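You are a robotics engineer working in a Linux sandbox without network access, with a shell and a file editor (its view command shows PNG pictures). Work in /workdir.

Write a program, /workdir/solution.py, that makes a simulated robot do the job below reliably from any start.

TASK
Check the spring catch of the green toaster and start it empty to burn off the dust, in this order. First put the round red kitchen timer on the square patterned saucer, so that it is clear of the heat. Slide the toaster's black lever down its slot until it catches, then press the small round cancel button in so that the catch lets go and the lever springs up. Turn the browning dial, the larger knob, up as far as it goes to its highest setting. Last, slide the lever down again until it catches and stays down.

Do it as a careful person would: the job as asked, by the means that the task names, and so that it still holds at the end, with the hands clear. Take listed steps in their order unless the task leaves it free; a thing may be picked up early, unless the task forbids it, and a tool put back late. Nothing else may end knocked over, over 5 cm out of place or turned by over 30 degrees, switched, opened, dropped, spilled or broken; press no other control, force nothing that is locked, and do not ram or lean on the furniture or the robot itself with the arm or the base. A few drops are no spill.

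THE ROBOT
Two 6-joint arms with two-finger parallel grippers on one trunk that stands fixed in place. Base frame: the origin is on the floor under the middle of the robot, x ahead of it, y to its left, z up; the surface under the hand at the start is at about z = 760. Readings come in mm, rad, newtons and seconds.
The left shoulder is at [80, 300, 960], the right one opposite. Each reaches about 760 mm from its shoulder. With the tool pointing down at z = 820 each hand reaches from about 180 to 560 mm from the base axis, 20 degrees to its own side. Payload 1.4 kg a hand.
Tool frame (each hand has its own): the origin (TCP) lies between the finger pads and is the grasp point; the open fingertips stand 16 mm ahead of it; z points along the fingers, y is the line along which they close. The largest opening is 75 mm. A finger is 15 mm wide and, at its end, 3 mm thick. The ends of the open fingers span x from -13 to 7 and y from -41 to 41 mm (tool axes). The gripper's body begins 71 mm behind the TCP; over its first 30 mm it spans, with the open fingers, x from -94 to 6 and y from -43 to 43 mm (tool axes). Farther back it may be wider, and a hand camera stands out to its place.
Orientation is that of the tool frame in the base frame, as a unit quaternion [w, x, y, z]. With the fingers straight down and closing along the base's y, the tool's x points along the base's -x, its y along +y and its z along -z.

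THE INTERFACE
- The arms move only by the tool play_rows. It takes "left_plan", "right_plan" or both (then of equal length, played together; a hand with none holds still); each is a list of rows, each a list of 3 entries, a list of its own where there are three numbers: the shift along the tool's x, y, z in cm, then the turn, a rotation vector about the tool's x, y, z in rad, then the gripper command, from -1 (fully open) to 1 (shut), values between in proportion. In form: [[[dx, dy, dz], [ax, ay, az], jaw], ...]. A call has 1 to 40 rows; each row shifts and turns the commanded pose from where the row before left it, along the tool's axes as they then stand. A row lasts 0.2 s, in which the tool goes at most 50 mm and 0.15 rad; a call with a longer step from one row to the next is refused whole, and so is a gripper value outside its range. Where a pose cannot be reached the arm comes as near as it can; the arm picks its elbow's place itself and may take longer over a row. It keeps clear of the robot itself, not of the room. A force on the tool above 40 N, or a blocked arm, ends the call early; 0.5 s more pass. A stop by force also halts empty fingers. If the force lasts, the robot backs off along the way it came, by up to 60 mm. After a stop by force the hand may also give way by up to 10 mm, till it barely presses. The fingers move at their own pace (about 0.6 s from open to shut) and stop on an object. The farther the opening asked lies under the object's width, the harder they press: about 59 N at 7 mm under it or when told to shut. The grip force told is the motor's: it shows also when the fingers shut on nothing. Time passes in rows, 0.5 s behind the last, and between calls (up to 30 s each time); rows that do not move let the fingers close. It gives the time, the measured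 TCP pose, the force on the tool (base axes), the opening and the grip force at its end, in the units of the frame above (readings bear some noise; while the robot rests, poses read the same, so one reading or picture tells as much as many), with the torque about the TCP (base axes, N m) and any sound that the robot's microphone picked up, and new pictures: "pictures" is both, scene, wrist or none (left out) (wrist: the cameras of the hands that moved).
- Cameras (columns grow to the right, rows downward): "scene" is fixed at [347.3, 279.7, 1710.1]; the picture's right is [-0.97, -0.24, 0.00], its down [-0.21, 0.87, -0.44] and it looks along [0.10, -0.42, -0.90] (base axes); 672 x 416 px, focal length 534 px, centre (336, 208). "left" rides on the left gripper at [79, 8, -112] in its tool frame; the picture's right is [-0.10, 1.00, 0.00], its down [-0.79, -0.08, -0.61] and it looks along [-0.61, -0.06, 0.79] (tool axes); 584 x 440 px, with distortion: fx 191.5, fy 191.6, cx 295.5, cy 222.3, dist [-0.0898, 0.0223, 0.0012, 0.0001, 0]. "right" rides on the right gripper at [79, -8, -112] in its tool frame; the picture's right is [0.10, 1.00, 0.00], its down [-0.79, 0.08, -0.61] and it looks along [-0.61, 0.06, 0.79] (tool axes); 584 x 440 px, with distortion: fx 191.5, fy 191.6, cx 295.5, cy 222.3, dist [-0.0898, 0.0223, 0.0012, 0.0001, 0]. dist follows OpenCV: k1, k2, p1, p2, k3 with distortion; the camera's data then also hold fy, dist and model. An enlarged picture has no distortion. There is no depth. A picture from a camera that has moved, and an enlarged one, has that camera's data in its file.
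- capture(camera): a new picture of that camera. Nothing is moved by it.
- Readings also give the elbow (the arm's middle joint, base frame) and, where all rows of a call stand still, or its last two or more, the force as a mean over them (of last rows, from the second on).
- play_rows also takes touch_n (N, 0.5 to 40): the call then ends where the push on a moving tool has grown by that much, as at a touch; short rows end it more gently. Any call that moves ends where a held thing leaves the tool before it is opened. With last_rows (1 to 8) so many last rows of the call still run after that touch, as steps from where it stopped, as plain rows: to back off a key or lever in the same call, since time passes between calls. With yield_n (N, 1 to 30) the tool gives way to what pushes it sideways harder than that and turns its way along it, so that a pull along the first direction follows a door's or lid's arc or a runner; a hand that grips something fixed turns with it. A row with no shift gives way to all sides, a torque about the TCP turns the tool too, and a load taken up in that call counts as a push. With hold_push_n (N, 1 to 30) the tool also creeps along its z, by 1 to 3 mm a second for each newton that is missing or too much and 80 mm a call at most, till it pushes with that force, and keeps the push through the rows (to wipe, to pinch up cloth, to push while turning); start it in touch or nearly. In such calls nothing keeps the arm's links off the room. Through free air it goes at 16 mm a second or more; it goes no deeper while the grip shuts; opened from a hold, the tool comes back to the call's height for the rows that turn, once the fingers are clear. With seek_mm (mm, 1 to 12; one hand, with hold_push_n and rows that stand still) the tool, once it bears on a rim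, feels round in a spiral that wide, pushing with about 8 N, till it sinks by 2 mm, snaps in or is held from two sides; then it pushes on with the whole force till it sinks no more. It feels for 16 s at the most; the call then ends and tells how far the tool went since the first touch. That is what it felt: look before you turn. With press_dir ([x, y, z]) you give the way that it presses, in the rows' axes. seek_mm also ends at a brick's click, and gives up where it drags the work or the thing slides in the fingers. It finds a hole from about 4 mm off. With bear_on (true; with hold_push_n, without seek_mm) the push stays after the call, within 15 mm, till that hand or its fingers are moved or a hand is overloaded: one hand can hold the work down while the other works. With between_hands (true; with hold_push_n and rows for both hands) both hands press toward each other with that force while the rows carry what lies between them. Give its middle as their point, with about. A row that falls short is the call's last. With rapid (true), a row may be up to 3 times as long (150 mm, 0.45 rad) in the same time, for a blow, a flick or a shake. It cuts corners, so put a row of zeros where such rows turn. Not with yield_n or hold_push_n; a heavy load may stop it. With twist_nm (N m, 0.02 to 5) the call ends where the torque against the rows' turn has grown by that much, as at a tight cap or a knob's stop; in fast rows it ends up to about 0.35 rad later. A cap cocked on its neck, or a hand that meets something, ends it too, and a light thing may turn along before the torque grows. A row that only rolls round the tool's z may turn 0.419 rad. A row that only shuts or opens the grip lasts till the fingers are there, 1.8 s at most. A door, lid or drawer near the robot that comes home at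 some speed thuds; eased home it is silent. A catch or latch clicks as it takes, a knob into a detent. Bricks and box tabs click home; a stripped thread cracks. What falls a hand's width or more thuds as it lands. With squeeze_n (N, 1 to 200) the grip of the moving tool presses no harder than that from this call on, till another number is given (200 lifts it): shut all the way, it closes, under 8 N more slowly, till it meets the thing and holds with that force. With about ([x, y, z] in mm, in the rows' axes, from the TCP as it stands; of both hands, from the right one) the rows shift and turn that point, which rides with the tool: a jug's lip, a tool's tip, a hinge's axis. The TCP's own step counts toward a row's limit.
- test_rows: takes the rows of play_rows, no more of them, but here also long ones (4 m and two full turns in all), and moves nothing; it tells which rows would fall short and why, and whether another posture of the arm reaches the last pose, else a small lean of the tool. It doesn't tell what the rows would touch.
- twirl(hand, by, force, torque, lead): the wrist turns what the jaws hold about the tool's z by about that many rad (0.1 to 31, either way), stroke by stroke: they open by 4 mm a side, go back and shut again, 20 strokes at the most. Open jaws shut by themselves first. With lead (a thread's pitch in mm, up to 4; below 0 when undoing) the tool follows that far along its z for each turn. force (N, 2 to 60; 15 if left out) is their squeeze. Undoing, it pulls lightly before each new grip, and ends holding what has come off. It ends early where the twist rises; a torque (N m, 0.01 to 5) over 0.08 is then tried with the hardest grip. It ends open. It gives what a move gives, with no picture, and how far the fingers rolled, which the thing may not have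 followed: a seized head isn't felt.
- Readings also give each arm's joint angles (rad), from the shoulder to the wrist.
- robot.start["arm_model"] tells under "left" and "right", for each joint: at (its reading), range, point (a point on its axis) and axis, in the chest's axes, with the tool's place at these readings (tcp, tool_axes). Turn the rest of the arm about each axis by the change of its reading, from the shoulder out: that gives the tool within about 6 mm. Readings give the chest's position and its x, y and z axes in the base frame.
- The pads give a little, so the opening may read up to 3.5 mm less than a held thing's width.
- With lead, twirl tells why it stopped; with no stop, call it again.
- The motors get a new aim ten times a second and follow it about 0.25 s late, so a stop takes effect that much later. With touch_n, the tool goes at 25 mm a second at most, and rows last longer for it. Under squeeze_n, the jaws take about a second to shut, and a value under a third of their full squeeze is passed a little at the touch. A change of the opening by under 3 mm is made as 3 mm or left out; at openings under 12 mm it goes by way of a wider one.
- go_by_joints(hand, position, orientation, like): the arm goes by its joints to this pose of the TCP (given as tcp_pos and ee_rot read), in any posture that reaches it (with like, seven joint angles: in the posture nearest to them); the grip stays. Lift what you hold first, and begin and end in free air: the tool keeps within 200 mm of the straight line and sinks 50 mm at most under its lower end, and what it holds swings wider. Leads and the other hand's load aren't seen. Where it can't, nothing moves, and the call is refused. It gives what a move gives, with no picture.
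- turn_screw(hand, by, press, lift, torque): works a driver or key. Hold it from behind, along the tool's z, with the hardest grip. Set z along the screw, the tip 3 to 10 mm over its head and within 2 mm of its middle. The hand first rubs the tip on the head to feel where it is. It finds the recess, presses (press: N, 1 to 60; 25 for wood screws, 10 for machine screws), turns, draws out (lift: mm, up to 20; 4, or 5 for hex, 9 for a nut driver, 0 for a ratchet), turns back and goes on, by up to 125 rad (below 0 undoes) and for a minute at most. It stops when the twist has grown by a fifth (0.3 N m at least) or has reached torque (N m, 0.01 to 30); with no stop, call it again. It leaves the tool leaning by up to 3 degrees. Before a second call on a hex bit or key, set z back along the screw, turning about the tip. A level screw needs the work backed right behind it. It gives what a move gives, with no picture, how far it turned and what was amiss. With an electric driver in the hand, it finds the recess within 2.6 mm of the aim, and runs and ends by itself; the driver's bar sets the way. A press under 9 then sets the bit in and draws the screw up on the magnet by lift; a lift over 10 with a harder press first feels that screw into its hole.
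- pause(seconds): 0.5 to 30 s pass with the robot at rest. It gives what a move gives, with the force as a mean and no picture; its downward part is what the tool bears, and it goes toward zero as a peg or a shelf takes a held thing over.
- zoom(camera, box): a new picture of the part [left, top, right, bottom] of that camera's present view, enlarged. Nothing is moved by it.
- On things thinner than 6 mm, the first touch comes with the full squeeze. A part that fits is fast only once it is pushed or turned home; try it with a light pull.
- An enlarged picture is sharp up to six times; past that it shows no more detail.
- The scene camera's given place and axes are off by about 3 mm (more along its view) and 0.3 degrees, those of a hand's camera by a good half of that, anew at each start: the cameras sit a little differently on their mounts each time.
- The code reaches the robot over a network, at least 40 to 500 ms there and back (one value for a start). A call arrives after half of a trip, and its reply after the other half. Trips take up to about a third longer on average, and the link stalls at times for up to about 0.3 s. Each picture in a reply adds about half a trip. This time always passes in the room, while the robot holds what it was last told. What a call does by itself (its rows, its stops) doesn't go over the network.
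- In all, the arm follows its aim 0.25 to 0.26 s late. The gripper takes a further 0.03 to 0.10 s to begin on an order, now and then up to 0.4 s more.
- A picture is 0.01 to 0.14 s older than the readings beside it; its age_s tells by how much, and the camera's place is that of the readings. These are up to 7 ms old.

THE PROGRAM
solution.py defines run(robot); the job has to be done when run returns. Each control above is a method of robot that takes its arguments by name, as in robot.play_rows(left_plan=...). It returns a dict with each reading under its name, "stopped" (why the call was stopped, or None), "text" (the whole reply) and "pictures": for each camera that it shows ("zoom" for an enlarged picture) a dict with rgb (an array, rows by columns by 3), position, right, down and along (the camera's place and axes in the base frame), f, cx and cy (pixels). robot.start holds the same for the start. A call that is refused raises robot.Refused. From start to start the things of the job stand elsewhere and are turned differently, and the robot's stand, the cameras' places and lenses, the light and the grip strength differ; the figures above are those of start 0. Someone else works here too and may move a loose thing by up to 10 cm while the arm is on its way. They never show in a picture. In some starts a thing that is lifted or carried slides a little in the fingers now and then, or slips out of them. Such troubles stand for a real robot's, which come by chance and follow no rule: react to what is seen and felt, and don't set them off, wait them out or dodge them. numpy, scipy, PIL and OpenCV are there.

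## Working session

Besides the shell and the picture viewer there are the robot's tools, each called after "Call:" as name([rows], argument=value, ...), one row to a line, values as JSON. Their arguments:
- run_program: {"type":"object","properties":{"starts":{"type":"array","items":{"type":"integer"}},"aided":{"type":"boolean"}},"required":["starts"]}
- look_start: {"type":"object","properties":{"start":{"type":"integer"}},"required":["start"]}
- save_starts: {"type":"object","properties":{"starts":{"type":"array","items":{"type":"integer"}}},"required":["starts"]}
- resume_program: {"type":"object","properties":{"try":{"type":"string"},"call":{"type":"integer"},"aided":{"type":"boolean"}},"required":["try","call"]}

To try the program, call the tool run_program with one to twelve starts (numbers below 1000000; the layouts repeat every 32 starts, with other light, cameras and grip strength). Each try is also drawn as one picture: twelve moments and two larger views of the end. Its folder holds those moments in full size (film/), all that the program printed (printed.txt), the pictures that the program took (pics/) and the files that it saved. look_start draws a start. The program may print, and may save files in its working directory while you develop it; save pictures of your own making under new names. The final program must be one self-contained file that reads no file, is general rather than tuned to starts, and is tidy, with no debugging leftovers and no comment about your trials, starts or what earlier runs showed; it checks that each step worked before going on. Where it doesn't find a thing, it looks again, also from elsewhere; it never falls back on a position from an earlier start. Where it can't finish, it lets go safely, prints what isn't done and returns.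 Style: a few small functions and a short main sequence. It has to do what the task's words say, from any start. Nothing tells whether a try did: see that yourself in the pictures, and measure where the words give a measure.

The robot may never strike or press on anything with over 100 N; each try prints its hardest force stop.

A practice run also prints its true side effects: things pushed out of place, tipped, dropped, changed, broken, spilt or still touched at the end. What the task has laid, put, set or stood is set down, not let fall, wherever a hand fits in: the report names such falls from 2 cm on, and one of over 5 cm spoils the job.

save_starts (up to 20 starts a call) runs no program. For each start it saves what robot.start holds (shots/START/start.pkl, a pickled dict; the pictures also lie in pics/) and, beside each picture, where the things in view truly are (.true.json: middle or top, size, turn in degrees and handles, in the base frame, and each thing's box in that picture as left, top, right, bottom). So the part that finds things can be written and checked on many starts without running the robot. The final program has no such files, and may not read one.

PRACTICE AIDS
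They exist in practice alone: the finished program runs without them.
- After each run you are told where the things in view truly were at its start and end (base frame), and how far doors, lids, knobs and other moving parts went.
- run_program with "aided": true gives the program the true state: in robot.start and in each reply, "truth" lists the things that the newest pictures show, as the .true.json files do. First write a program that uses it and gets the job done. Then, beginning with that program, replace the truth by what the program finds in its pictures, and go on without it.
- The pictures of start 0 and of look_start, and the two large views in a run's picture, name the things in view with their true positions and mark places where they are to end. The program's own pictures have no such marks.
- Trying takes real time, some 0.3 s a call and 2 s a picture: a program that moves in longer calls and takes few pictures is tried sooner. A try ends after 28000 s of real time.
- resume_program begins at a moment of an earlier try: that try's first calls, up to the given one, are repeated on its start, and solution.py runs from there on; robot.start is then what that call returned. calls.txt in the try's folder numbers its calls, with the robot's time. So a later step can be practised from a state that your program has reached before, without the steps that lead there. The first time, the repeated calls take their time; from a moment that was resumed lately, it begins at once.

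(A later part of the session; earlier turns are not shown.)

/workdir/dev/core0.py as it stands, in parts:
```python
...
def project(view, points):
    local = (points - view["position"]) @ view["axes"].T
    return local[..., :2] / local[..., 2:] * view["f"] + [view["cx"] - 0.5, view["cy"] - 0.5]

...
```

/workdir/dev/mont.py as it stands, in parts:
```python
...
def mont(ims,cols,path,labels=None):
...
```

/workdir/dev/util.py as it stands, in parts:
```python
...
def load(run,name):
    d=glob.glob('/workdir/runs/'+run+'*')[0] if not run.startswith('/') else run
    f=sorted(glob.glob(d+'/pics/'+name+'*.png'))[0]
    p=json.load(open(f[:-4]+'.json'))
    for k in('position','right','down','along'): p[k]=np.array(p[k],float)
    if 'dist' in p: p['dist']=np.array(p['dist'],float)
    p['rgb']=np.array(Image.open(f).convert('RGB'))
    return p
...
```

```bash
cd /workdir && ls -la . dev runs && cat dev/core0.py
```

```text
.:
total 40
drwxr-xr-x  7 agent agent  4096 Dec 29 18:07 .
drwxr-xr-x 22 root  root   4096 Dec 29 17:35 ..
drwxr-xr-x  2 agent agent  4096 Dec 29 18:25 dev
drwxr-xr-x  2 agent agent  4096 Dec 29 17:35 pics
drwxr-xr-x 14 agent agent  4096 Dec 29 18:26 runs
drwxr-xr-x 34 agent agent  4096 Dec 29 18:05 shots
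-rw-r--r--  1 agent agent 10829 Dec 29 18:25 solution.py
drwxr-xr-x  3 agent agent  4096 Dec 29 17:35 start0

dev:
total 16880
drwxr-xr-x 2 agent agent    4096 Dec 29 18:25 .
drwxr-xr-x 7 agent agent    4096 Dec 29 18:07 ..
-rw-r--r-- 1 agent agent  746854 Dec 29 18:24 a.png
-rw-r--r-- 1 agent agent    8379 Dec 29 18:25 core0.py
-rw-r--r-- 1 agent agent    1248 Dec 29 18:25 exp.py
-rw-r--r-- 1 agent agent    2437 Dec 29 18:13 head.py
-rw-r--r-- 1 agent agent 3878391 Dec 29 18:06 m0.png
-rw-r--r-- 1 agent agent 4204502 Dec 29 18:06 m1.png
-rw-r--r-- 1 agent agent 4161234 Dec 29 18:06 m2.png
-rw-r--r-- 1 agent agent 4205527 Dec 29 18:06 m3.png
-rw-r--r-- 1 agent agent     662 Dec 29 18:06 mont.py
-rw-r--r-- 1 agent agent    1202 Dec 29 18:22 proxy.py
-rw-r--r-- 1 agent agent     462 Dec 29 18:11 show.py
-rw-r--r-- 1 agent agent     564 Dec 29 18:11 t1.py
-rw-r--r-- 1 agent agent    1045 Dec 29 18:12 t2.py
-rw-r--r-- 1 agent agent     417 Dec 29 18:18 t3.py
-rw-r--r-- 1 agent agent     646 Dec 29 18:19 t4.py
-rw-r--r-- 1 agent agent    3769 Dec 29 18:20 t5.py
-rw-r--r-- 1 agent agent    2151 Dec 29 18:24 t6.py
-rw-r--r-- 1 agent agent     809 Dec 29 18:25 t7.py
-rw-r--r-- 1 agent agent    1217 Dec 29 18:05 tab.py
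-rw-r--r-- 1 agent agent    1348 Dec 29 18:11 util.py
-rw-r--r-- 1 agent agent    1960 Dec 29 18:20 vis.py

runs:
total 56
drwxr-xr-x 14 agent agent 4096 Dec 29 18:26 .
drwxr-xr-x  7 agent agent 4096 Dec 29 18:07 ..
drwxr-xr-x  4 agent agent 4096 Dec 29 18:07 003_start0
drwxr-xr-x  4 agent agent 4096 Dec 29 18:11 004_start0
drwxr-xr-x  4 agent agent 4096 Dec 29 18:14 005_start0
drwxr-xr-x  4 agent agent 4096 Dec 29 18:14 005_start11
drwxr-xr-x  4 agent agent 4096 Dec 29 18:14 005_start14
drwxr-xr-x  4 agent agent 4096 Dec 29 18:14 005_start16
drwxr-xr-x  4 agent agent 4096 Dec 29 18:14 005_start24
drwxr-xr-x  4 agent agent 4096 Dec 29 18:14 005_start3
drwxr-xr-x  4 agent agent 4096 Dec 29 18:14 005_start7
drwxr-xr-x  4 agent agent 4096 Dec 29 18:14 005_start8
drwxr-xr-x  4 agent agent 4096 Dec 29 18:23 006_start0
drwxr-xr-x  4 agent agent 4096 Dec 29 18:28 007_start0
import cv2
import numpy as np
from scipy.ndimage import map_coordinates
from scipy.optimize import least_squares
from scipy.spatial.transform import Rotation

TABLE = 760.0
X, Y, Z = np.eye(3)
NOSE = np.array([-5.0, 0, 16])
CHIN = np.array([4.5, 0, 16])

def turn(degrees):
    return Rotation.from_rotvec(degrees, degrees=True).as_matrix()

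def aim(yaw, pitch):
    return turn(yaw * Z) @ turn((pitch + 90) * Y)

def block(xs, ys, zs):
    return np.array([[x, y, z] for x in xs for y in ys for z in zs], float)

def lathe(profile):
    a = np.linspace(0, 2 * np.pi, 32, endpoint=False)
    return np.array([[r * np.cos(t), r * np.sin(t), z] for r, z in profile for t in a])

DIAL, BUTTON = np.array([0, -30.0, 38]), np.array([0, 30.0, 38])
def knob(at, radius, height):
    return at + lathe([(radius, 0), (radius, height - 1), (radius - 1, height)]) @ turn(-90 * Y).T
LEVER = np.vstack([block([-22, -6], [-16.5, 16.5], [154, 161]), block([-24, -6], [-14.5, 14.5], [152.5, 162.5])])
PANEL = [(knob(DIAL, 11.2, 10.5), None), (knob(BUTTON, 6.2, 4), None),
         (block([-0.5], [-3.5, 3.5], [72.5, 165]), lambda p: (p[:, 2] < 145)),
         (block([-1], [-45, 45], [6, 17]), lambda p: (p[:, 2] > 16.9) & (p[:, 1] > -14))]

def project(view, points):
    local = (points - view["position"]) @ view["axes"].T
    return local[..., :2] / local[..., 2:] * view["f"] + [view["cx"] - 0.5, view["cy"] - 0.5]

def sample(image, pixels):
    return map_coordinates(image, [pixels[..., 1], pixels[..., 0]], order=1, cval=np.nan)

def log_colours(view):
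    return cv2.split(np.log(cv2.GaussianBlur(view["rgb"].astype(np.float32), (0, 0), 1.0) + 8))

def not_green(view):
    r, g, b = log_colours(view)
    return r - 1.5 * g

def outline(view, parts, pose):
    found = []
    for number, (points, keep) in enumerate(parts):
        pixels = project(view, pose(points))
        hull = cv2.convexHull(pixels.astype(np.float32), returnPoints=False).ravel()
        hull = np.r_[hull, hull[0]]
        sides = np.diff(pixels[hull], axis=0)
        run = np.r_[0, np.cumsum(np.linalg.norm(sides, axis=1))]
        at = np.arange(1.5, run[-1], 3)
        side = sides[np.searchsorted(run, at) - 1]
        normals = side[:, ::-1] * [1, -1] / np.linalg.norm(side, axis=1)[:, None]
        rim = np.column_stack([np.interp(at, run, c) for c in points[hull].T])
        use = keep(rim) if keep else slice(None)
        found.append((rim[use], normals[use], np.full(len(rim), number)[use]))
    return [np.concatenate(c) for c in zip(*found)]

def step_across(image, pixels, normals, half):
    return sample(image, pixels - half * normals) - sample(image, pixels + half * normals)

def fit(view, image, parts, pose, spread, search):
    x = np.zeros(len(spread))
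    rim, normals, part = outline(view, parts, lambda p: pose(x, p))
    pixels = project(view, pose(x, rim))
    shifts = np.mgrid[-search:search + 1:3, -search:search + 1:3].reshape(2, -1).T
    middle = pixels.mean(0)
    tries = np.concatenate([(pixels - middle) * s + middle + shifts[:, None] for s in (0.92, 1, 1.08)])
    pixels = tries[np.nan_to_num(step_across(image, tries, normals, 4)).clip(-0.4, 0.4).sum(1).argmax()]
    for window in (9, 5, 3, 2):
        probes = pixels[:, None] + np.arange(-window, window + 0.1, 0.25)[:, None] * normals[:, None]
        steps = np.nan_to_num(step_across(image, probes, normals[:, None], 1.5))
        edges, clear = probes[np.arange(len(rim)), steps.argmax(1)], steps.max(1) > 0.12
        def misfit(x):
            off = ((project(view, pose(x, rim)) - edges) * normals).sum(1)[clear]
            return np.r_[0.7 * np.arcsinh(off / 0.7), x / spread]
        x = least_squares(misfit, x).x
        rim, normals, part = outline(view, parts, lambda p: pose(x, p))
        pixels = project(view, pose(x, rim))
    steps = step_across(image, pixels, normals, 2)
    seen = ~np.isnan(steps)
    return x, np.bincount(part, steps > 0.12, len(parts)) / np.maximum(np.bincount(part, seen, len(parts)), 10)

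class Hand:
    def __init__(self, robot, side):
        self.robot, self.side, self.jaw = robot, side, -1.0
        self.shift, self.twist, self.mount = np.zeros(3), np.eye(3), np.zeros(3)
        self.note(robot.start)

    def note(self, reply):
        self.reply = reply
        self.read_pos = np.array(reply[self.side + "_tcp_pos"])
        self.read_rot = Rotation.from_quat(np.roll(reply[self.side + "_ee_rot"], -1)).as_matrix()
        self.gap = reply[self.side + "_finger_gap"]
        self.force = np.array(reply[self.side + "_contact_force"])

    @property
    def pos(self):
        return self.read_pos + self.shift

    @property
    def rot(self):
        return self.twist @ self.read_rot

    def at(self, point):
        return self.pos + self.rot @ point

    def follow(self, poses, **options):
        rows, pos, rot = [], self.pos, self.rot
        for to_pos, to_rot in poses:
            shift = (to_pos - pos) @ self.twist.T @ rot / 10
            rows.append([shift.tolist(), Rotation.from_matrix(rot.T @ to_rot).as_rotvec().tolist(), self.jaw])
            pos, rot = to_pos, to_rot
        self.note(self.robot.play_rows(**{self.side + "_plan": rows}, pictures="none", **options))

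    def line(self, to, rot=None, point=np.zeros(3), pace=20, **options):
        rot = self.rot if rot is None else rot
        shift, swing = to - rot @ point - self.pos, Rotation.from_matrix(rot @ self.rot.T).as_rotvec(degrees=True)
        rows = int(np.clip(np.ceil(max(np.linalg.norm(shift) / pace, np.linalg.norm(swing) / 6)), 1, 40))
        self.follow([(self.pos + shift * k, turn(swing * k) @ self.rot) for k in np.arange(1, rows + 1) / rows], **options)

    def move(self, to, rot=None, point=np.zeros(3), within=2, **options):
        rot = self.rot if rot is None else rot
        for _ in range(5):
            self.line(to, rot, point, **options)
            if np.linalg.norm(self.at(point) - to) < within:
                break

    def grip(self, gap, **options):
        self.jaw = 1 - gap / 37.5
        self.follow([(self.pos, self.rot)], **options)

    def view(self, box=(185, 70, 405, 290)):
        view = self.robot.zoom(camera=self.side, box=list(box))["pictures"]["zoom"]
        view["axes"] = np.array([view["right"], view["down"], view["along"]]) @ self.read_rot
        view["position"] = (view["position"] - self.read_pos) @ self.read_rot + self.mount
        return view

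    def calibrate(self):
        view = self.view((205, 120, 385, 270))
        g = self.gap / 2 + 0.6
        tip = np.vstack([block([5.8, -5], [g, g + 2.8], [16]), block([4.9, -19], [g], [0]), [[4.9, g + 6.5, 0]]])
        tips = [(tip * [1, side, 1], lambda p: p[:, 2] > 2) for side in (-1, 1)]
        offset, support = fit(view, -log_colours(view)[0], tips, lambda x, p: p - x, np.full(3, 3.0), 15)
        if support.min() > 0.8:
            self.mount = self.mount + offset
        LOG('mount', offset, support)

    def hide_fingers(self, view, image):
        for side in (-1, 1):
            g = self.gap / 2
            finger = np.vstack([block([7, -9], [g - 2, g + 5], [19]), block([9, -94], [g - 2, g + 30], [-60])])
            cv2.fillConvexPoly(image, cv2.convexHull(project(view, finger * [1, side, 1]).astype(np.int32)), np.nan)
        return image

    def sight(self, frame, parts, feature, spread, search):
        view = self.view()
        origin, axes = frame
        pose = lambda x, p: (p @ axes.T + origin - self.pos - x[:3]) @ turn(x[3:]) @ self.rot
        x, support = fit(view, self.hide_fingers(view, feature(view)), parts, pose, np.repeat(spread, 3), search)
        self.shift, self.twist = self.shift + x[:3], turn(x[3:]) @ self.twist
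        LOG('sight', x, support*100, 'total', self.shift, Rotation.from_matrix(self.twist).as_rotvec(degrees=True))
        return view

def dial_angle(hand, view, frame):
    origin, axes = frame
    angles = np.arange(-55, 305)
    spokes = np.stack([0 * angles, -np.sin(np.radians(angles)), np.cos(np.radians(angles))], 1)
    points = DIAL - 10.5 * X + np.arange(5, 9.1, 1)[:, None, None] * spokes
    light = sample(log_colours(view)[2], project(view, (points @ axes.T + origin - hand.pos) @ hand.rot)).mean(0)
    mark = light > (light.max() + np.median(light)) / 2
    LOG('mark', angles[mark].mean(), mark.sum(), light.max() - np.median(light))
    return angles[mark].mean()
```

```bash
cd /workdir && cat dev/proxy.py dev/exp.py dev/util.py dev/mont.py dev/show.py dev/tab.py dev/t7.py
```

```text
import pickle as _pk
np.set_printoptions(precision=1,suppress=True,linewidth=250)
_f=open('log.txt','w'); _views=[]
def LOG(*a): print(*a,file=_f,flush=True)
class Proxy:
    def __init__(s,r): s._r=r; s.start=r.start; s.Refused=r.Refused; s.n=0
    def __getattr__(s,name):
        def call(**k):
            r=getattr(s._r,name)(**k); s.n+=1
            T={t['name']:t for t in r.get('truth',[])}
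            tr=' '.join(f"{a}={T[b].get(c)}" for a,b,c in(('lev','toaster lever','now'),('btn','toaster cancel button','now'),('dial','toaster browning dial','now'),('T','toaster','centre'),('tim','kitchen timer','centre'),('tilt','kitchen timer','tilt')) if b in T)
            if 'clock' in r:
                h='left' if 'left_plan' in k or k.get('hand')=='left' else 'right'
                ex=[l for l in r['text'].split('\n') if not l.startswith(('left_','right_','chest','clock','left joints','right joints'))]
                rows=k.get(h+'_plan',[])
                LOG(s.n,f"t{r['clock']}",h[0],len(rows),np.array(r[h+'_tcp_pos']),'F',np.array(r[h+'_contact_force']),'gap',r[h+'_finger_gap'],tr,*ex)
            else: LOG(s.n,name,k.get('camera'),tr)
            return r
        return call
def run(robot):
    T={t['name']:t for t in robot.start['truth']}
    c=np.array(T['toaster']['centre']); O=np.array([c[0]-135,c[1],760.]); fr=(O,np.eye(3))
    h=Hand(Proxy(robot),'right'); h.calibrate()
    h.move(O+[-85,0,140],aim(0,35),NOSE,8); h.sight(fr,PANEL,not_green,(12,4),75)
    h.jaw=1-40/37.5
    R=lambda a: turn(a*X)@aim(0,30)
    D=O+DIAL
    h.move(D+[-40,0,10],R(20),NOSE,4); v=h.sight(fr,PANEL,not_green,(4,2),24); dial_angle(h,v,fr)
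    for stroke in range(5):
        h.move(D+[-17,0,0]-3*turn(20*X)@Z,R(20),NOSE,2); v=h.sight(fr,PANEL,not_green,(3,2),15); a=dial_angle(h,v,fr)
        h.move(D+[-3,0,0]-3*turn(20*X)@Z,R(20),NOSE,1.5,pace=5); LOG('nose',h.at(NOSE)-D)
        h.grip(0,squeeze_n=15); LOG('nose',h.at(NOSE)-D)
        if stroke==0: h.view(); h.robot.zoom(camera='scene',box=[240,140,340,240])
        p0,r0=h.pos,h.rot
        h.follow([(D+turn(k*X)@(p0-D),turn(k*X)@r0) for k in np.arange(1,11)*4.0]); LOG('nose',h.at(NOSE)-D,Rotation.from_matrix(h.rot@R(0).T).as_rotvec(degrees=True),h.reply['right_ft_torque'])
        h.grip(40); v=h.sight(fr,PANEL,not_green,(3,2),15); dial_angle(h,v,fr); LOG('nose',h.at(NOSE)-D)
        h.move(D+[-17,0,0],None,NOSE,4)
    h.move(O+[-60,0,100],aim(0,35),NOSE,8);h.view()
import json,glob,numpy as np,cv2
from PIL import Image
np.set_printoptions(precision=1,suppress=True,linewidth=200)
def load(run,name):
    d=glob.glob('/workdir/runs/'+run+'*')[0] if not run.startswith('/') else run
    f=sorted(glob.glob(d+'/pics/'+name+'*.png'))[0]
    p=json.load(open(f[:-4]+'.json'))
    for k in('position','right','down','along'): p[k]=np.array(p[k],float)
    if 'dist' in p: p['dist']=np.array(p['dist'],float)
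    p['rgb']=np.array(Image.open(f).convert('RGB'))
    return p
def proj(p,X):
    d=np.asarray(X,float)-p['position']; z=d@p['along']
    return np.stack([p['cx']+p['f']*(d@p['right'])/z,p['cy']+p['f']*(d@p['down'])/z],-1)
def ray(p,u,v):
    return p['along']+p['right']*(u-p['cx'])/p['f']+p['down']*(v-p['cy'])/p['f']
def hit(p,u,v,ax,val):
    r=ray(p,u,v); return p['position']+r*(val-p['position'][ax])/r[ax]
def draw(p,curves,scale=2,gain=1):
    im=cv2.resize(np.clip(p['rgb']*float(gain),0,255).astype(np.uint8),None,fx=scale,fy=scale,interpolation=cv2.INTER_CUBIC)
    for c in curves:
        uv=proj(p,c)*scale
        cv2.polylines(im,[np.round(uv*16).astype(np.int32)],True,(255,0,255),1,cv2.LINE_AA,4)
    return im
t=np.linspace(0,2*np.pi,60)
def circx(c,r): return np.array(c)+r*np.stack([0*t,np.cos(t),np.sin(t)],1)
def circz(c,r): return np.array(c)+r*np.stack([np.cos(t),np.sin(t),0*t],1)
import pickle,sys,numpy as np
from PIL import Image, ImageDraw
def mont(ims,cols,path,labels=None):
    w=max(i.shape[1] for i in ims);h=max(i.shape[0] for i in ims)
    rows=(len(ims)+cols-1)//cols
    M=Image.new('RGB',(w*cols,h*rows))
    d=ImageDraw.Draw(M)
    for k,i in enumerate(ims):
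        M.paste(Image.fromarray(i),((k%cols)*w,(k//cols)*h))
        if labels: d.text(((k%cols)*w+3,(k//cols)*h+3),str(labels[k]),fill=(255,0,255))
    M.save(path)
if __name__=='__main__':
    for b in range(4):
        S=list(range(b*8,b*8+8))
        mont([pickle.load(open(f'shots/{s}/start.pkl','rb'))['pictures']['scene']['rgb'] for s in S],3,f'dev/m{b}.png',S)
import sys; sys.path.insert(0,'/workdir/dev')
from mont import mont
import numpy as np,glob,os
from PIL import Image
run=glob.glob('/workdir/runs/'+sys.argv[1]+'*')[0]
names=sys.argv[3:]
fs=[]
for n in names: fs+=sorted(glob.glob(run+'/pics/'+n+'*.png')) if not n.startswith('f') else sorted(glob.glob(run+'/film/'+n[1:]+'*.png'))
mont([np.array(Image.open(f).convert('RGB')) for f in fs],int(sys.argv[2]),'/workdir/dev/a.png',[os.path.basename(f) for f in fs])
import pickle,json,glob,os,numpy as np
from PIL import Image
S=sorted(int(os.path.basename(p)) for p in glob.glob('shots/*'))
for s in S:
    d=pickle.load(open(f'shots/{s}/start.pkl','rb'))
    T={}
    for c in('scene','left','right'):
        for t in json.load(open(f'shots/{s}/pics/000_{c}.true.json'))['things']: T.setdefault(t['name'],t)
    g=lambda n,k:T.get(n,{}).get(k)
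    print(s,'toaster',g('toaster','centre'),g('toaster','size'),g('toaster','yaw'),'timer',g('kitchen timer','centre'),g('kitchen timer','size'),g('kitchen timer','tilt'),'saucer',g('square patterned saucer','centre'),g('square patterned saucer','size'),g('square patterned saucer','yaw'))
    print('    lever',g('toaster lever','handles'),g('toaster lever','shut_open'),'btn',g('toaster cancel button','handles'),'dial',g('toaster browning dial','handles'),g('toaster browning dial','now'),g('toaster browning dial','shut_open'),g('toaster browning dial','axis'), 'tcp',d['left_tcp_pos'],d['right_tcp_pos'],'cam',d['pictures']['scene']['position'],d['pictures']['scene']['f'], d['chest position'])
    print('    ',[ (n,T[n]['centre']) for n in T if 'toaster' not in n and n not in('kitchen timer','dial','square patterned saucer')])
import sys,json; sys.path.insert(0,'dev')
from core0 import *
def stretch(sy,P,th):
    r=np.hypot(P[0]-60,P[1]-sy)-20; t=np.radians(th)
    return np.hypot(r-240.5*np.cos(t)+43.4*np.sin(t),P[2]-960+240.5*np.sin(t)+43.4*np.cos(t))
def mx(sy,P,L=506): 
    ok=[th for th in range(0,70) if stretch(sy,P,th)<L]; return max(ok) if ok else -1
for s in range(32):
    T={t['name']:t for t in json.load(open(f'shots/{s}/pics/000_scene.true.json'))['things']}
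    a=np.array(T['kitchen timer']['centre'])+[0,0,10]; b=np.array(T['square patterned saucer']['centre'])+[0,0,25]
    c=np.array(T['toaster']['centre'])+[-135+15,85-15,0]; u=(b-[60,-300,0])[:2]; u/=np.linalg.norm(u); w=(c-[60,-300,0])[:2]
    print(s,a[:2],b[:2],'L',mx(300,a),mx(300,b),'R',mx(-300,a),mx(-300,b),'corner clear',round(w[0]*u[1]-w[1]*u[0]))
```

View /workdir/start0/pics/000_scene.png

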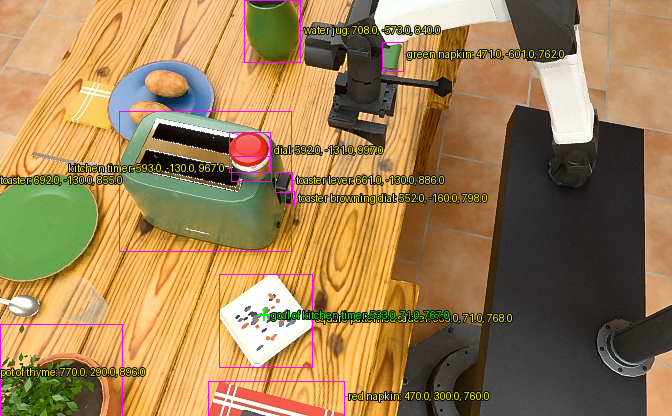

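```bash
cd /workdir && python3 -c "
import pickle,sys,numpy as np
sys.path.insert(0,'dev')
from mont import mont
d=pickle.load(open('runs/005_start0/log.pkl','rb'))
print([ (v['tag'],v.get('side')) for v in d['log']])
print(d['log'][0].keys())
for t in d['truth']: print(t)
ims=[];lab=[]
for s in (0,7,14):
    d=pickle.load(open(f'runs/005_start{s}/log.pkl','rb'))
    for v in d['log']:
        if v['tag'] in('scene_timer','scene_saucer','timer_far','timer_near','saucer'): ims.append(v['rgb'][::2,::2]);lab.append((s,v['tag'],v.get('side')))
mont(ims,7 if len(ims)==21 else 6,'dev/a.png',lab)
"; python3 dev/t7.py
```

```text
[('scene_timer', None), ('scene_saucer', None), ('tips', 'right'), ('survey', 'right'), ('button', 'right'), ('dial', 'right'), ('dial30', 'right'), ('lever', 'right'), ('timer_far', 'right'), ('timer_near', 'right'), ('timer_far', 'left'), ('timer_near', 'left'), ('saucer', 'left')]
dict_keys(['position', 'right', 'down', 'along', 'f', 'cx', 'cy', 'age_s', 'rgb', 'tag'])
kitchen timer
square patterned saucer
toaster lever
toaster cancel button
toaster browning dial
red napkin
dial
green napkin
toaster
pot of thyme
water jug
0 [ 593. -130.] [533.  71.] L 29 69 R 56 60 corner clear 127
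1 [ 643. -130.] [649.  94.] L 17 55 R 46 31 corner clear 113
2 [ 593. -130.] [666. 104.] L 29 52 R 56 23 corner clear 84
3 [593. -80.] [620. 141.] L 36 65 R 53 29 corner clear 89
4 [ 593. -130.] [503.  48.] L 29 69 R 56 69 corner clear 128
5 [ 593. -130.] [494.  62.] L 29 69 R 56 69 corner clear 144
6 [ 643. -130.] [596.  68.] L 17 64 R 46 48 corner clear 120
7 [ 643. -130.] [702.  54.] L 17 38 R 46 21 corner clear 61
8 [ 643. -130.] [602. 110.] L 17 67 R 46 40 corner clear 148
9 [593. -80.] [577.  96.] L 36 69 R 53 48 corner clear 81
10 [593. -80.] [657. 152.] L 36 57 R 53 9 corner clear 78
11 [593. -80.] [651. 148.] L 36 58 R 53 16 corner clear 78
12 [593. -80.] [679. 150.] L 36 52 R 53 -1 corner clear 66
13 [ 593. -130.] [571.  41.] L 29 67 R 56 57 corner clear 85
14 [643. -80.] [718. 112.] L 26 39 R 43 -1 corner clear 52
15 [ 593. -130.] [609.  85.] L 29 63 R 56 43 corner clear 97
16 [643. -80.] [762. 161.] L 26 28 R 43 -1 corner clear 66
17 [ 643. -130.] [709.  98.] L 17 40 R 46 -1 corner clear 89
18 [643. -80.] [607. 118.] L 26 66 R 43 38 corner clear 111
19 [ 593. -130.] [653.  66.] L 29 51 R 56 35 corner clear 65
20 [ 593. -130.] [681. 118.] L 29 49 R 56 9 corner clear 87
21 [593. -80.] [603. 151.] L 36 69 R 53 32 corner clear 104
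22 [ 593. -130.] [639.  87.] L 29 57 R 56 35 corner clear 85
23 [593. -80.] [470. 100.] L 36 69 R 53 67 corner clear 150
24 [ 593. -130.] [504.  80.] L 29 69 R 56 64 corner clear 151
25 [593. -80.] [590. 145.] L 36 69 R 53 36 corner clear 107
26 [ 593. -130.] [592.  57.] L 29 64 R 56 51 corner clear 86
27 [ 593. -130.] [664.  90.] L 29 51 R 56 27 corner clear 76
28 [ 593. -130.] [574.  61.] L 29 68 R 56 54 corner clear 98
29 [ 593. -130.] [493.  74.] L 29 69 R 56 67 corner clear 153
30 [593. -80.] [604. 138.] L 36 68 R 53 34 corner clear 95
31 [ 593. -130.] [593. 116.] L 29 69 R 56 41 corner clear 126
```

View /workdir/dev/a.png

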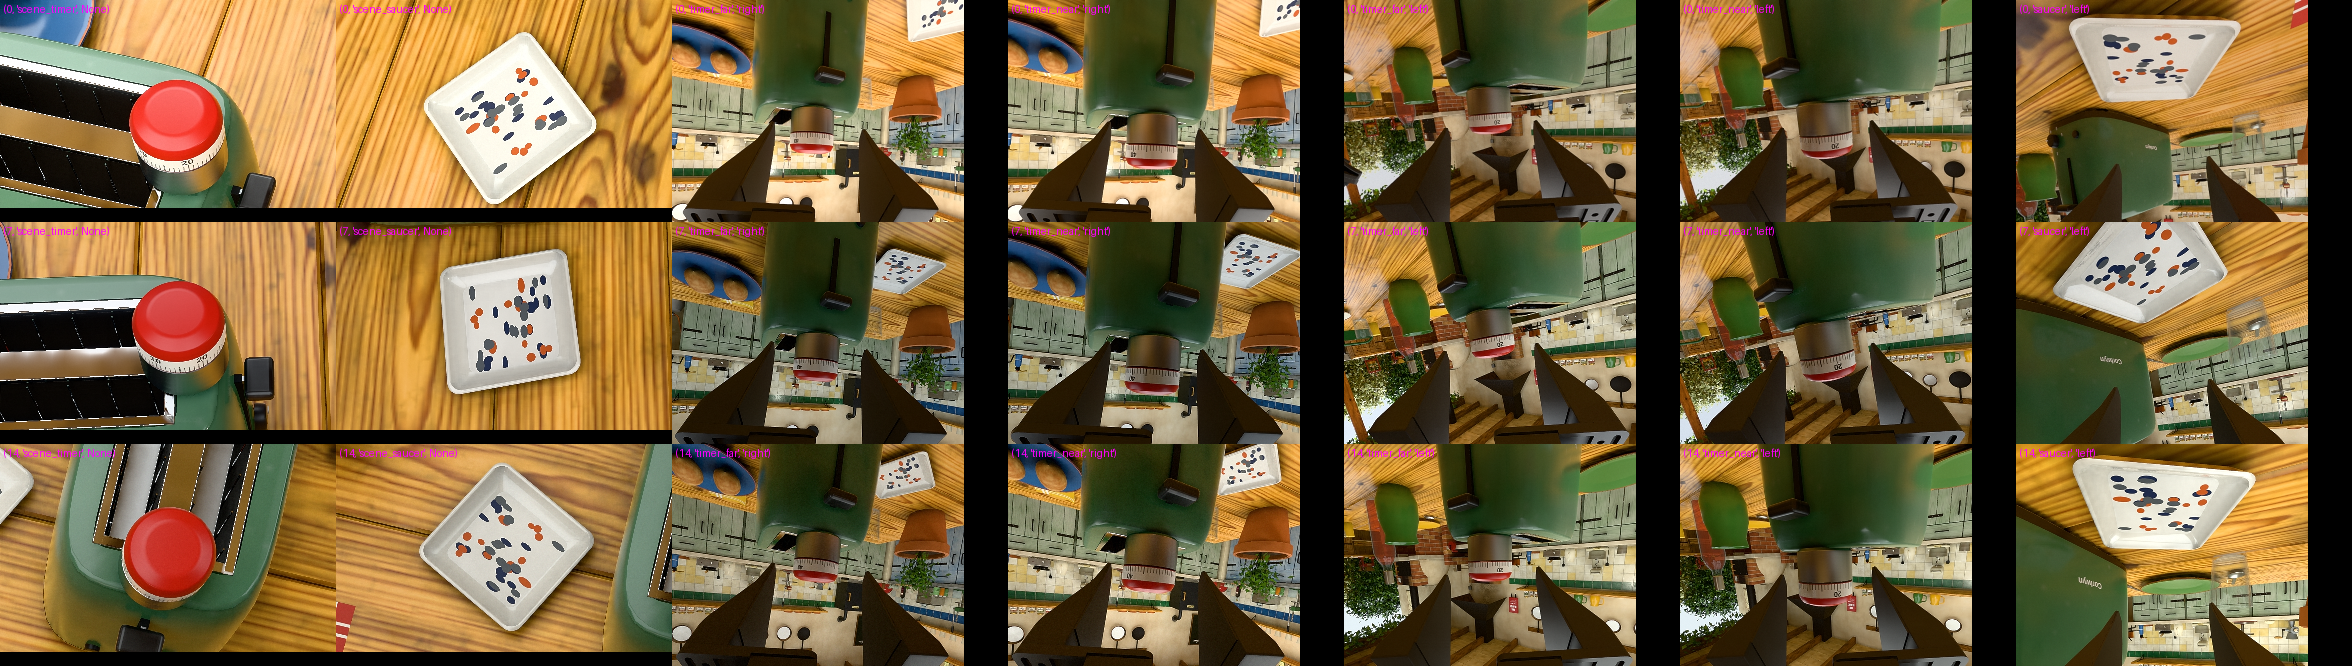

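```bash
cd /workdir && cat > dev/s1.py <<'EOF'
import sys,json,pickle; sys.path.insert(0,'dev')
from core0 import *
from mont import mont
def scene(s):
    d=pickle.load(open(f'shots/{s}/start.pkl','rb')); v=d['pictures']['scene']
    v['axes']=np.array([v['right'],v['down'],v['along']])
    T={t['name']:t for t in json.load(open(f'shots/{s}/pics/000_scene.true.json'))['things']}
    return d,v,T
def top(v,c,z,hx,hy,px=1.0):
    g=np.mgrid[hx:-hx:-px,hy:-hy:-px].transpose(1,2,0)
    P=np.dstack([g+c[:2],np.full(g.shape[:2],z)])
    uv=project(v,P).astype(np.float32)
    return cv2.remap(v['rgb'],uv,None,cv2.INTER_CUBIC)
if __name__=='__main__':
    ims=[]
    for s in range(32):
        d,v,T=scene(s)
        ims.append(top(v,np.array(T['toaster']['centre']),950,160,110))
        print(s,np.round(v['position']),round(v['f']),d['chest position'],np.round(d['left_tcp_pos']),np.round(d['right_tcp_pos']),T['toaster']['yaw'])
    mont(ims,8,'dev/a.png',range(32))
EOF
python3 dev/s1.py
```

```text
0 [ 347.  280. 1710.] 534 [0.1, 0.1, 960.0] [398. 298. 886.] [ 398. -303.  885.] -90.0
1 [ 340.  394. 2053.] 572 [-0.1, 0.2, 960.1] [398. 300. 886.] [ 398. -300.  884.] -90.0
2 [ 426.  235. 1739.] 572 [-0.1, -0.1, 959.9] [397. 298. 885.] [ 397. -300.  884.] -90.0
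3 [ 251.  109. 1738.] 520 [-0.0, -0.1, 959.9] [398. 304. 885.] [ 398. -303.  884.] -90.0
4 [ 326.  101. 1755.] 446 [0.1, -0.0, 960.1] [398. 303. 885.] [ 397. -300.  884.] -90.0
5 [ 301.   -8. 1757.] 572 [-0.1, 0.0, 960.0] [398. 301. 886.] [ 398. -301.  885.] -90.0
6 [ 323.  108. 1756.] 424 [-0.2, -0.1, 960.1] [398. 301. 885.] [ 397. -303.  884.] -90.0
7 [ 535.  319. 1732.] 572 [0.0, 0.1, 960.0] [398. 303. 885.] [ 399. -300.  885.] -90.0
8 [ 674. -136. 1755.] 572 [0.0, 0.1, 960.1] [397. 299. 886.] [ 396. -300.  884.] -90.0
9 [ 244. -170. 1720.] 572 [-0.1, 0.1, 959.9] [398. 297. 885.] [ 397. -300.  884.] -90.0
10 [ 273.  116. 1744.] 518 [0.0, -0.1, 960.1] [397. 304. 884.] [ 394. -299.  884.] -90.0
11 [ 333.   55. 1761.] 572 [0.0, 0.0, 960.1] [397. 300. 885.] [ 396. -300.  884.] -90.0
12 [ 360.   51. 1772.] 572 [0.2, 0.0, 960.0] [397. 301. 885.] [ 397. -300.  884.] -90.0
13 [ 339.  248. 1723.] 572 [-0.2, -0.1, 959.9] [393. 300. 889.] [ 398. -303.  884.] -90.0
14 [ 409.  -23. 1791.] 567 [-0.0, -0.1, 960.1] [398. 301. 885.] [ 397. -302.  884.] -90.0
15 [ 480.  -70. 1769.] 549 [0.2, -0.1, 960.1] [397. 300. 885.] [ 398. -300.  884.] -90.0
16 [ 332.  157. 1759.] 475 [-0.1, 0.0, 960.0] [400. 300. 885.] [ 394. -300.  884.] -90.0
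17 [ 657.  232. 1753.] 566 [-0.1, 0.1, 960.1] [397. 300. 885.] [ 398. -300.  884.] -90.0
18 [ 369.  143. 1757.] 570 [0.2, 0.1, 959.9] [398. 297. 885.] [ 398. -299.  885.] -90.0
19 [ 330.  164. 1744.] 433 [0.0, 0.1, 960.1] [397. 301. 885.] [ 399. -300.  884.] -90.0
20 [ 613.  286. 1722.] 522 [0.1, 0.0, 959.9] [398. 300. 885.] [ 394. -303.  884.] -90.0
21 [ 288.   -9. 1754.] 572 [0.1, -0.2, 960.2] [398. 301. 886.] [ 398. -301.  885.] -90.0
22 [ 330.  237. 1727.] 572 [-0.3, -0.1, 959.9] [397. 301. 885.] [ 396. -300.  884.] -90.0
23 [ 328. -153. 1745.] 572 [-0.1, 0.0, 960.0] [397. 298. 884.] [ 398. -300.  884.] -90.0
24 [ 354.  281. 1712.] 524 [0.1, -0.0, 959.9] [398. 301. 885.] [ 398. -301.  885.] -90.0
25 [ 255. -117. 1737.] 572 [-0.1, -0.0, 960.0] [398. 300. 884.] [ 397. -303.  884.] -90.0
26 [ 319.  251. 1718.] 572 [-0.2, 0.0, 959.9] [399. 301. 886.] [ 394. -301.  885.] -90.0
27 [ 550. -194. 1754.] 572 [-0.2, -0.1, 960.0] [394. 300. 890.] [ 399. -301.  885.] -90.0
28 [ 419.  269. 1725.] 572 [-0.0, -0.1, 960.1] [396. 301. 885.] [ 399. -303.  885.] -90.0
29 [ 601.  226. 1722.] 572 [0.0, 0.1, 959.9] [394. 300. 886.] [ 398. -299.  884.] -90.0
30 [ 569. -179. 1750.] 572 [0.1, -0.0, 960.0] [398. 300. 885.] [ 397. -303.  884.] -90.0
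31 [ 270. -152. 1734.] 572 [-0.0, 0.0, 959.9] [398. 301. 886.] [ 397. -301.  885.] -90.0
```

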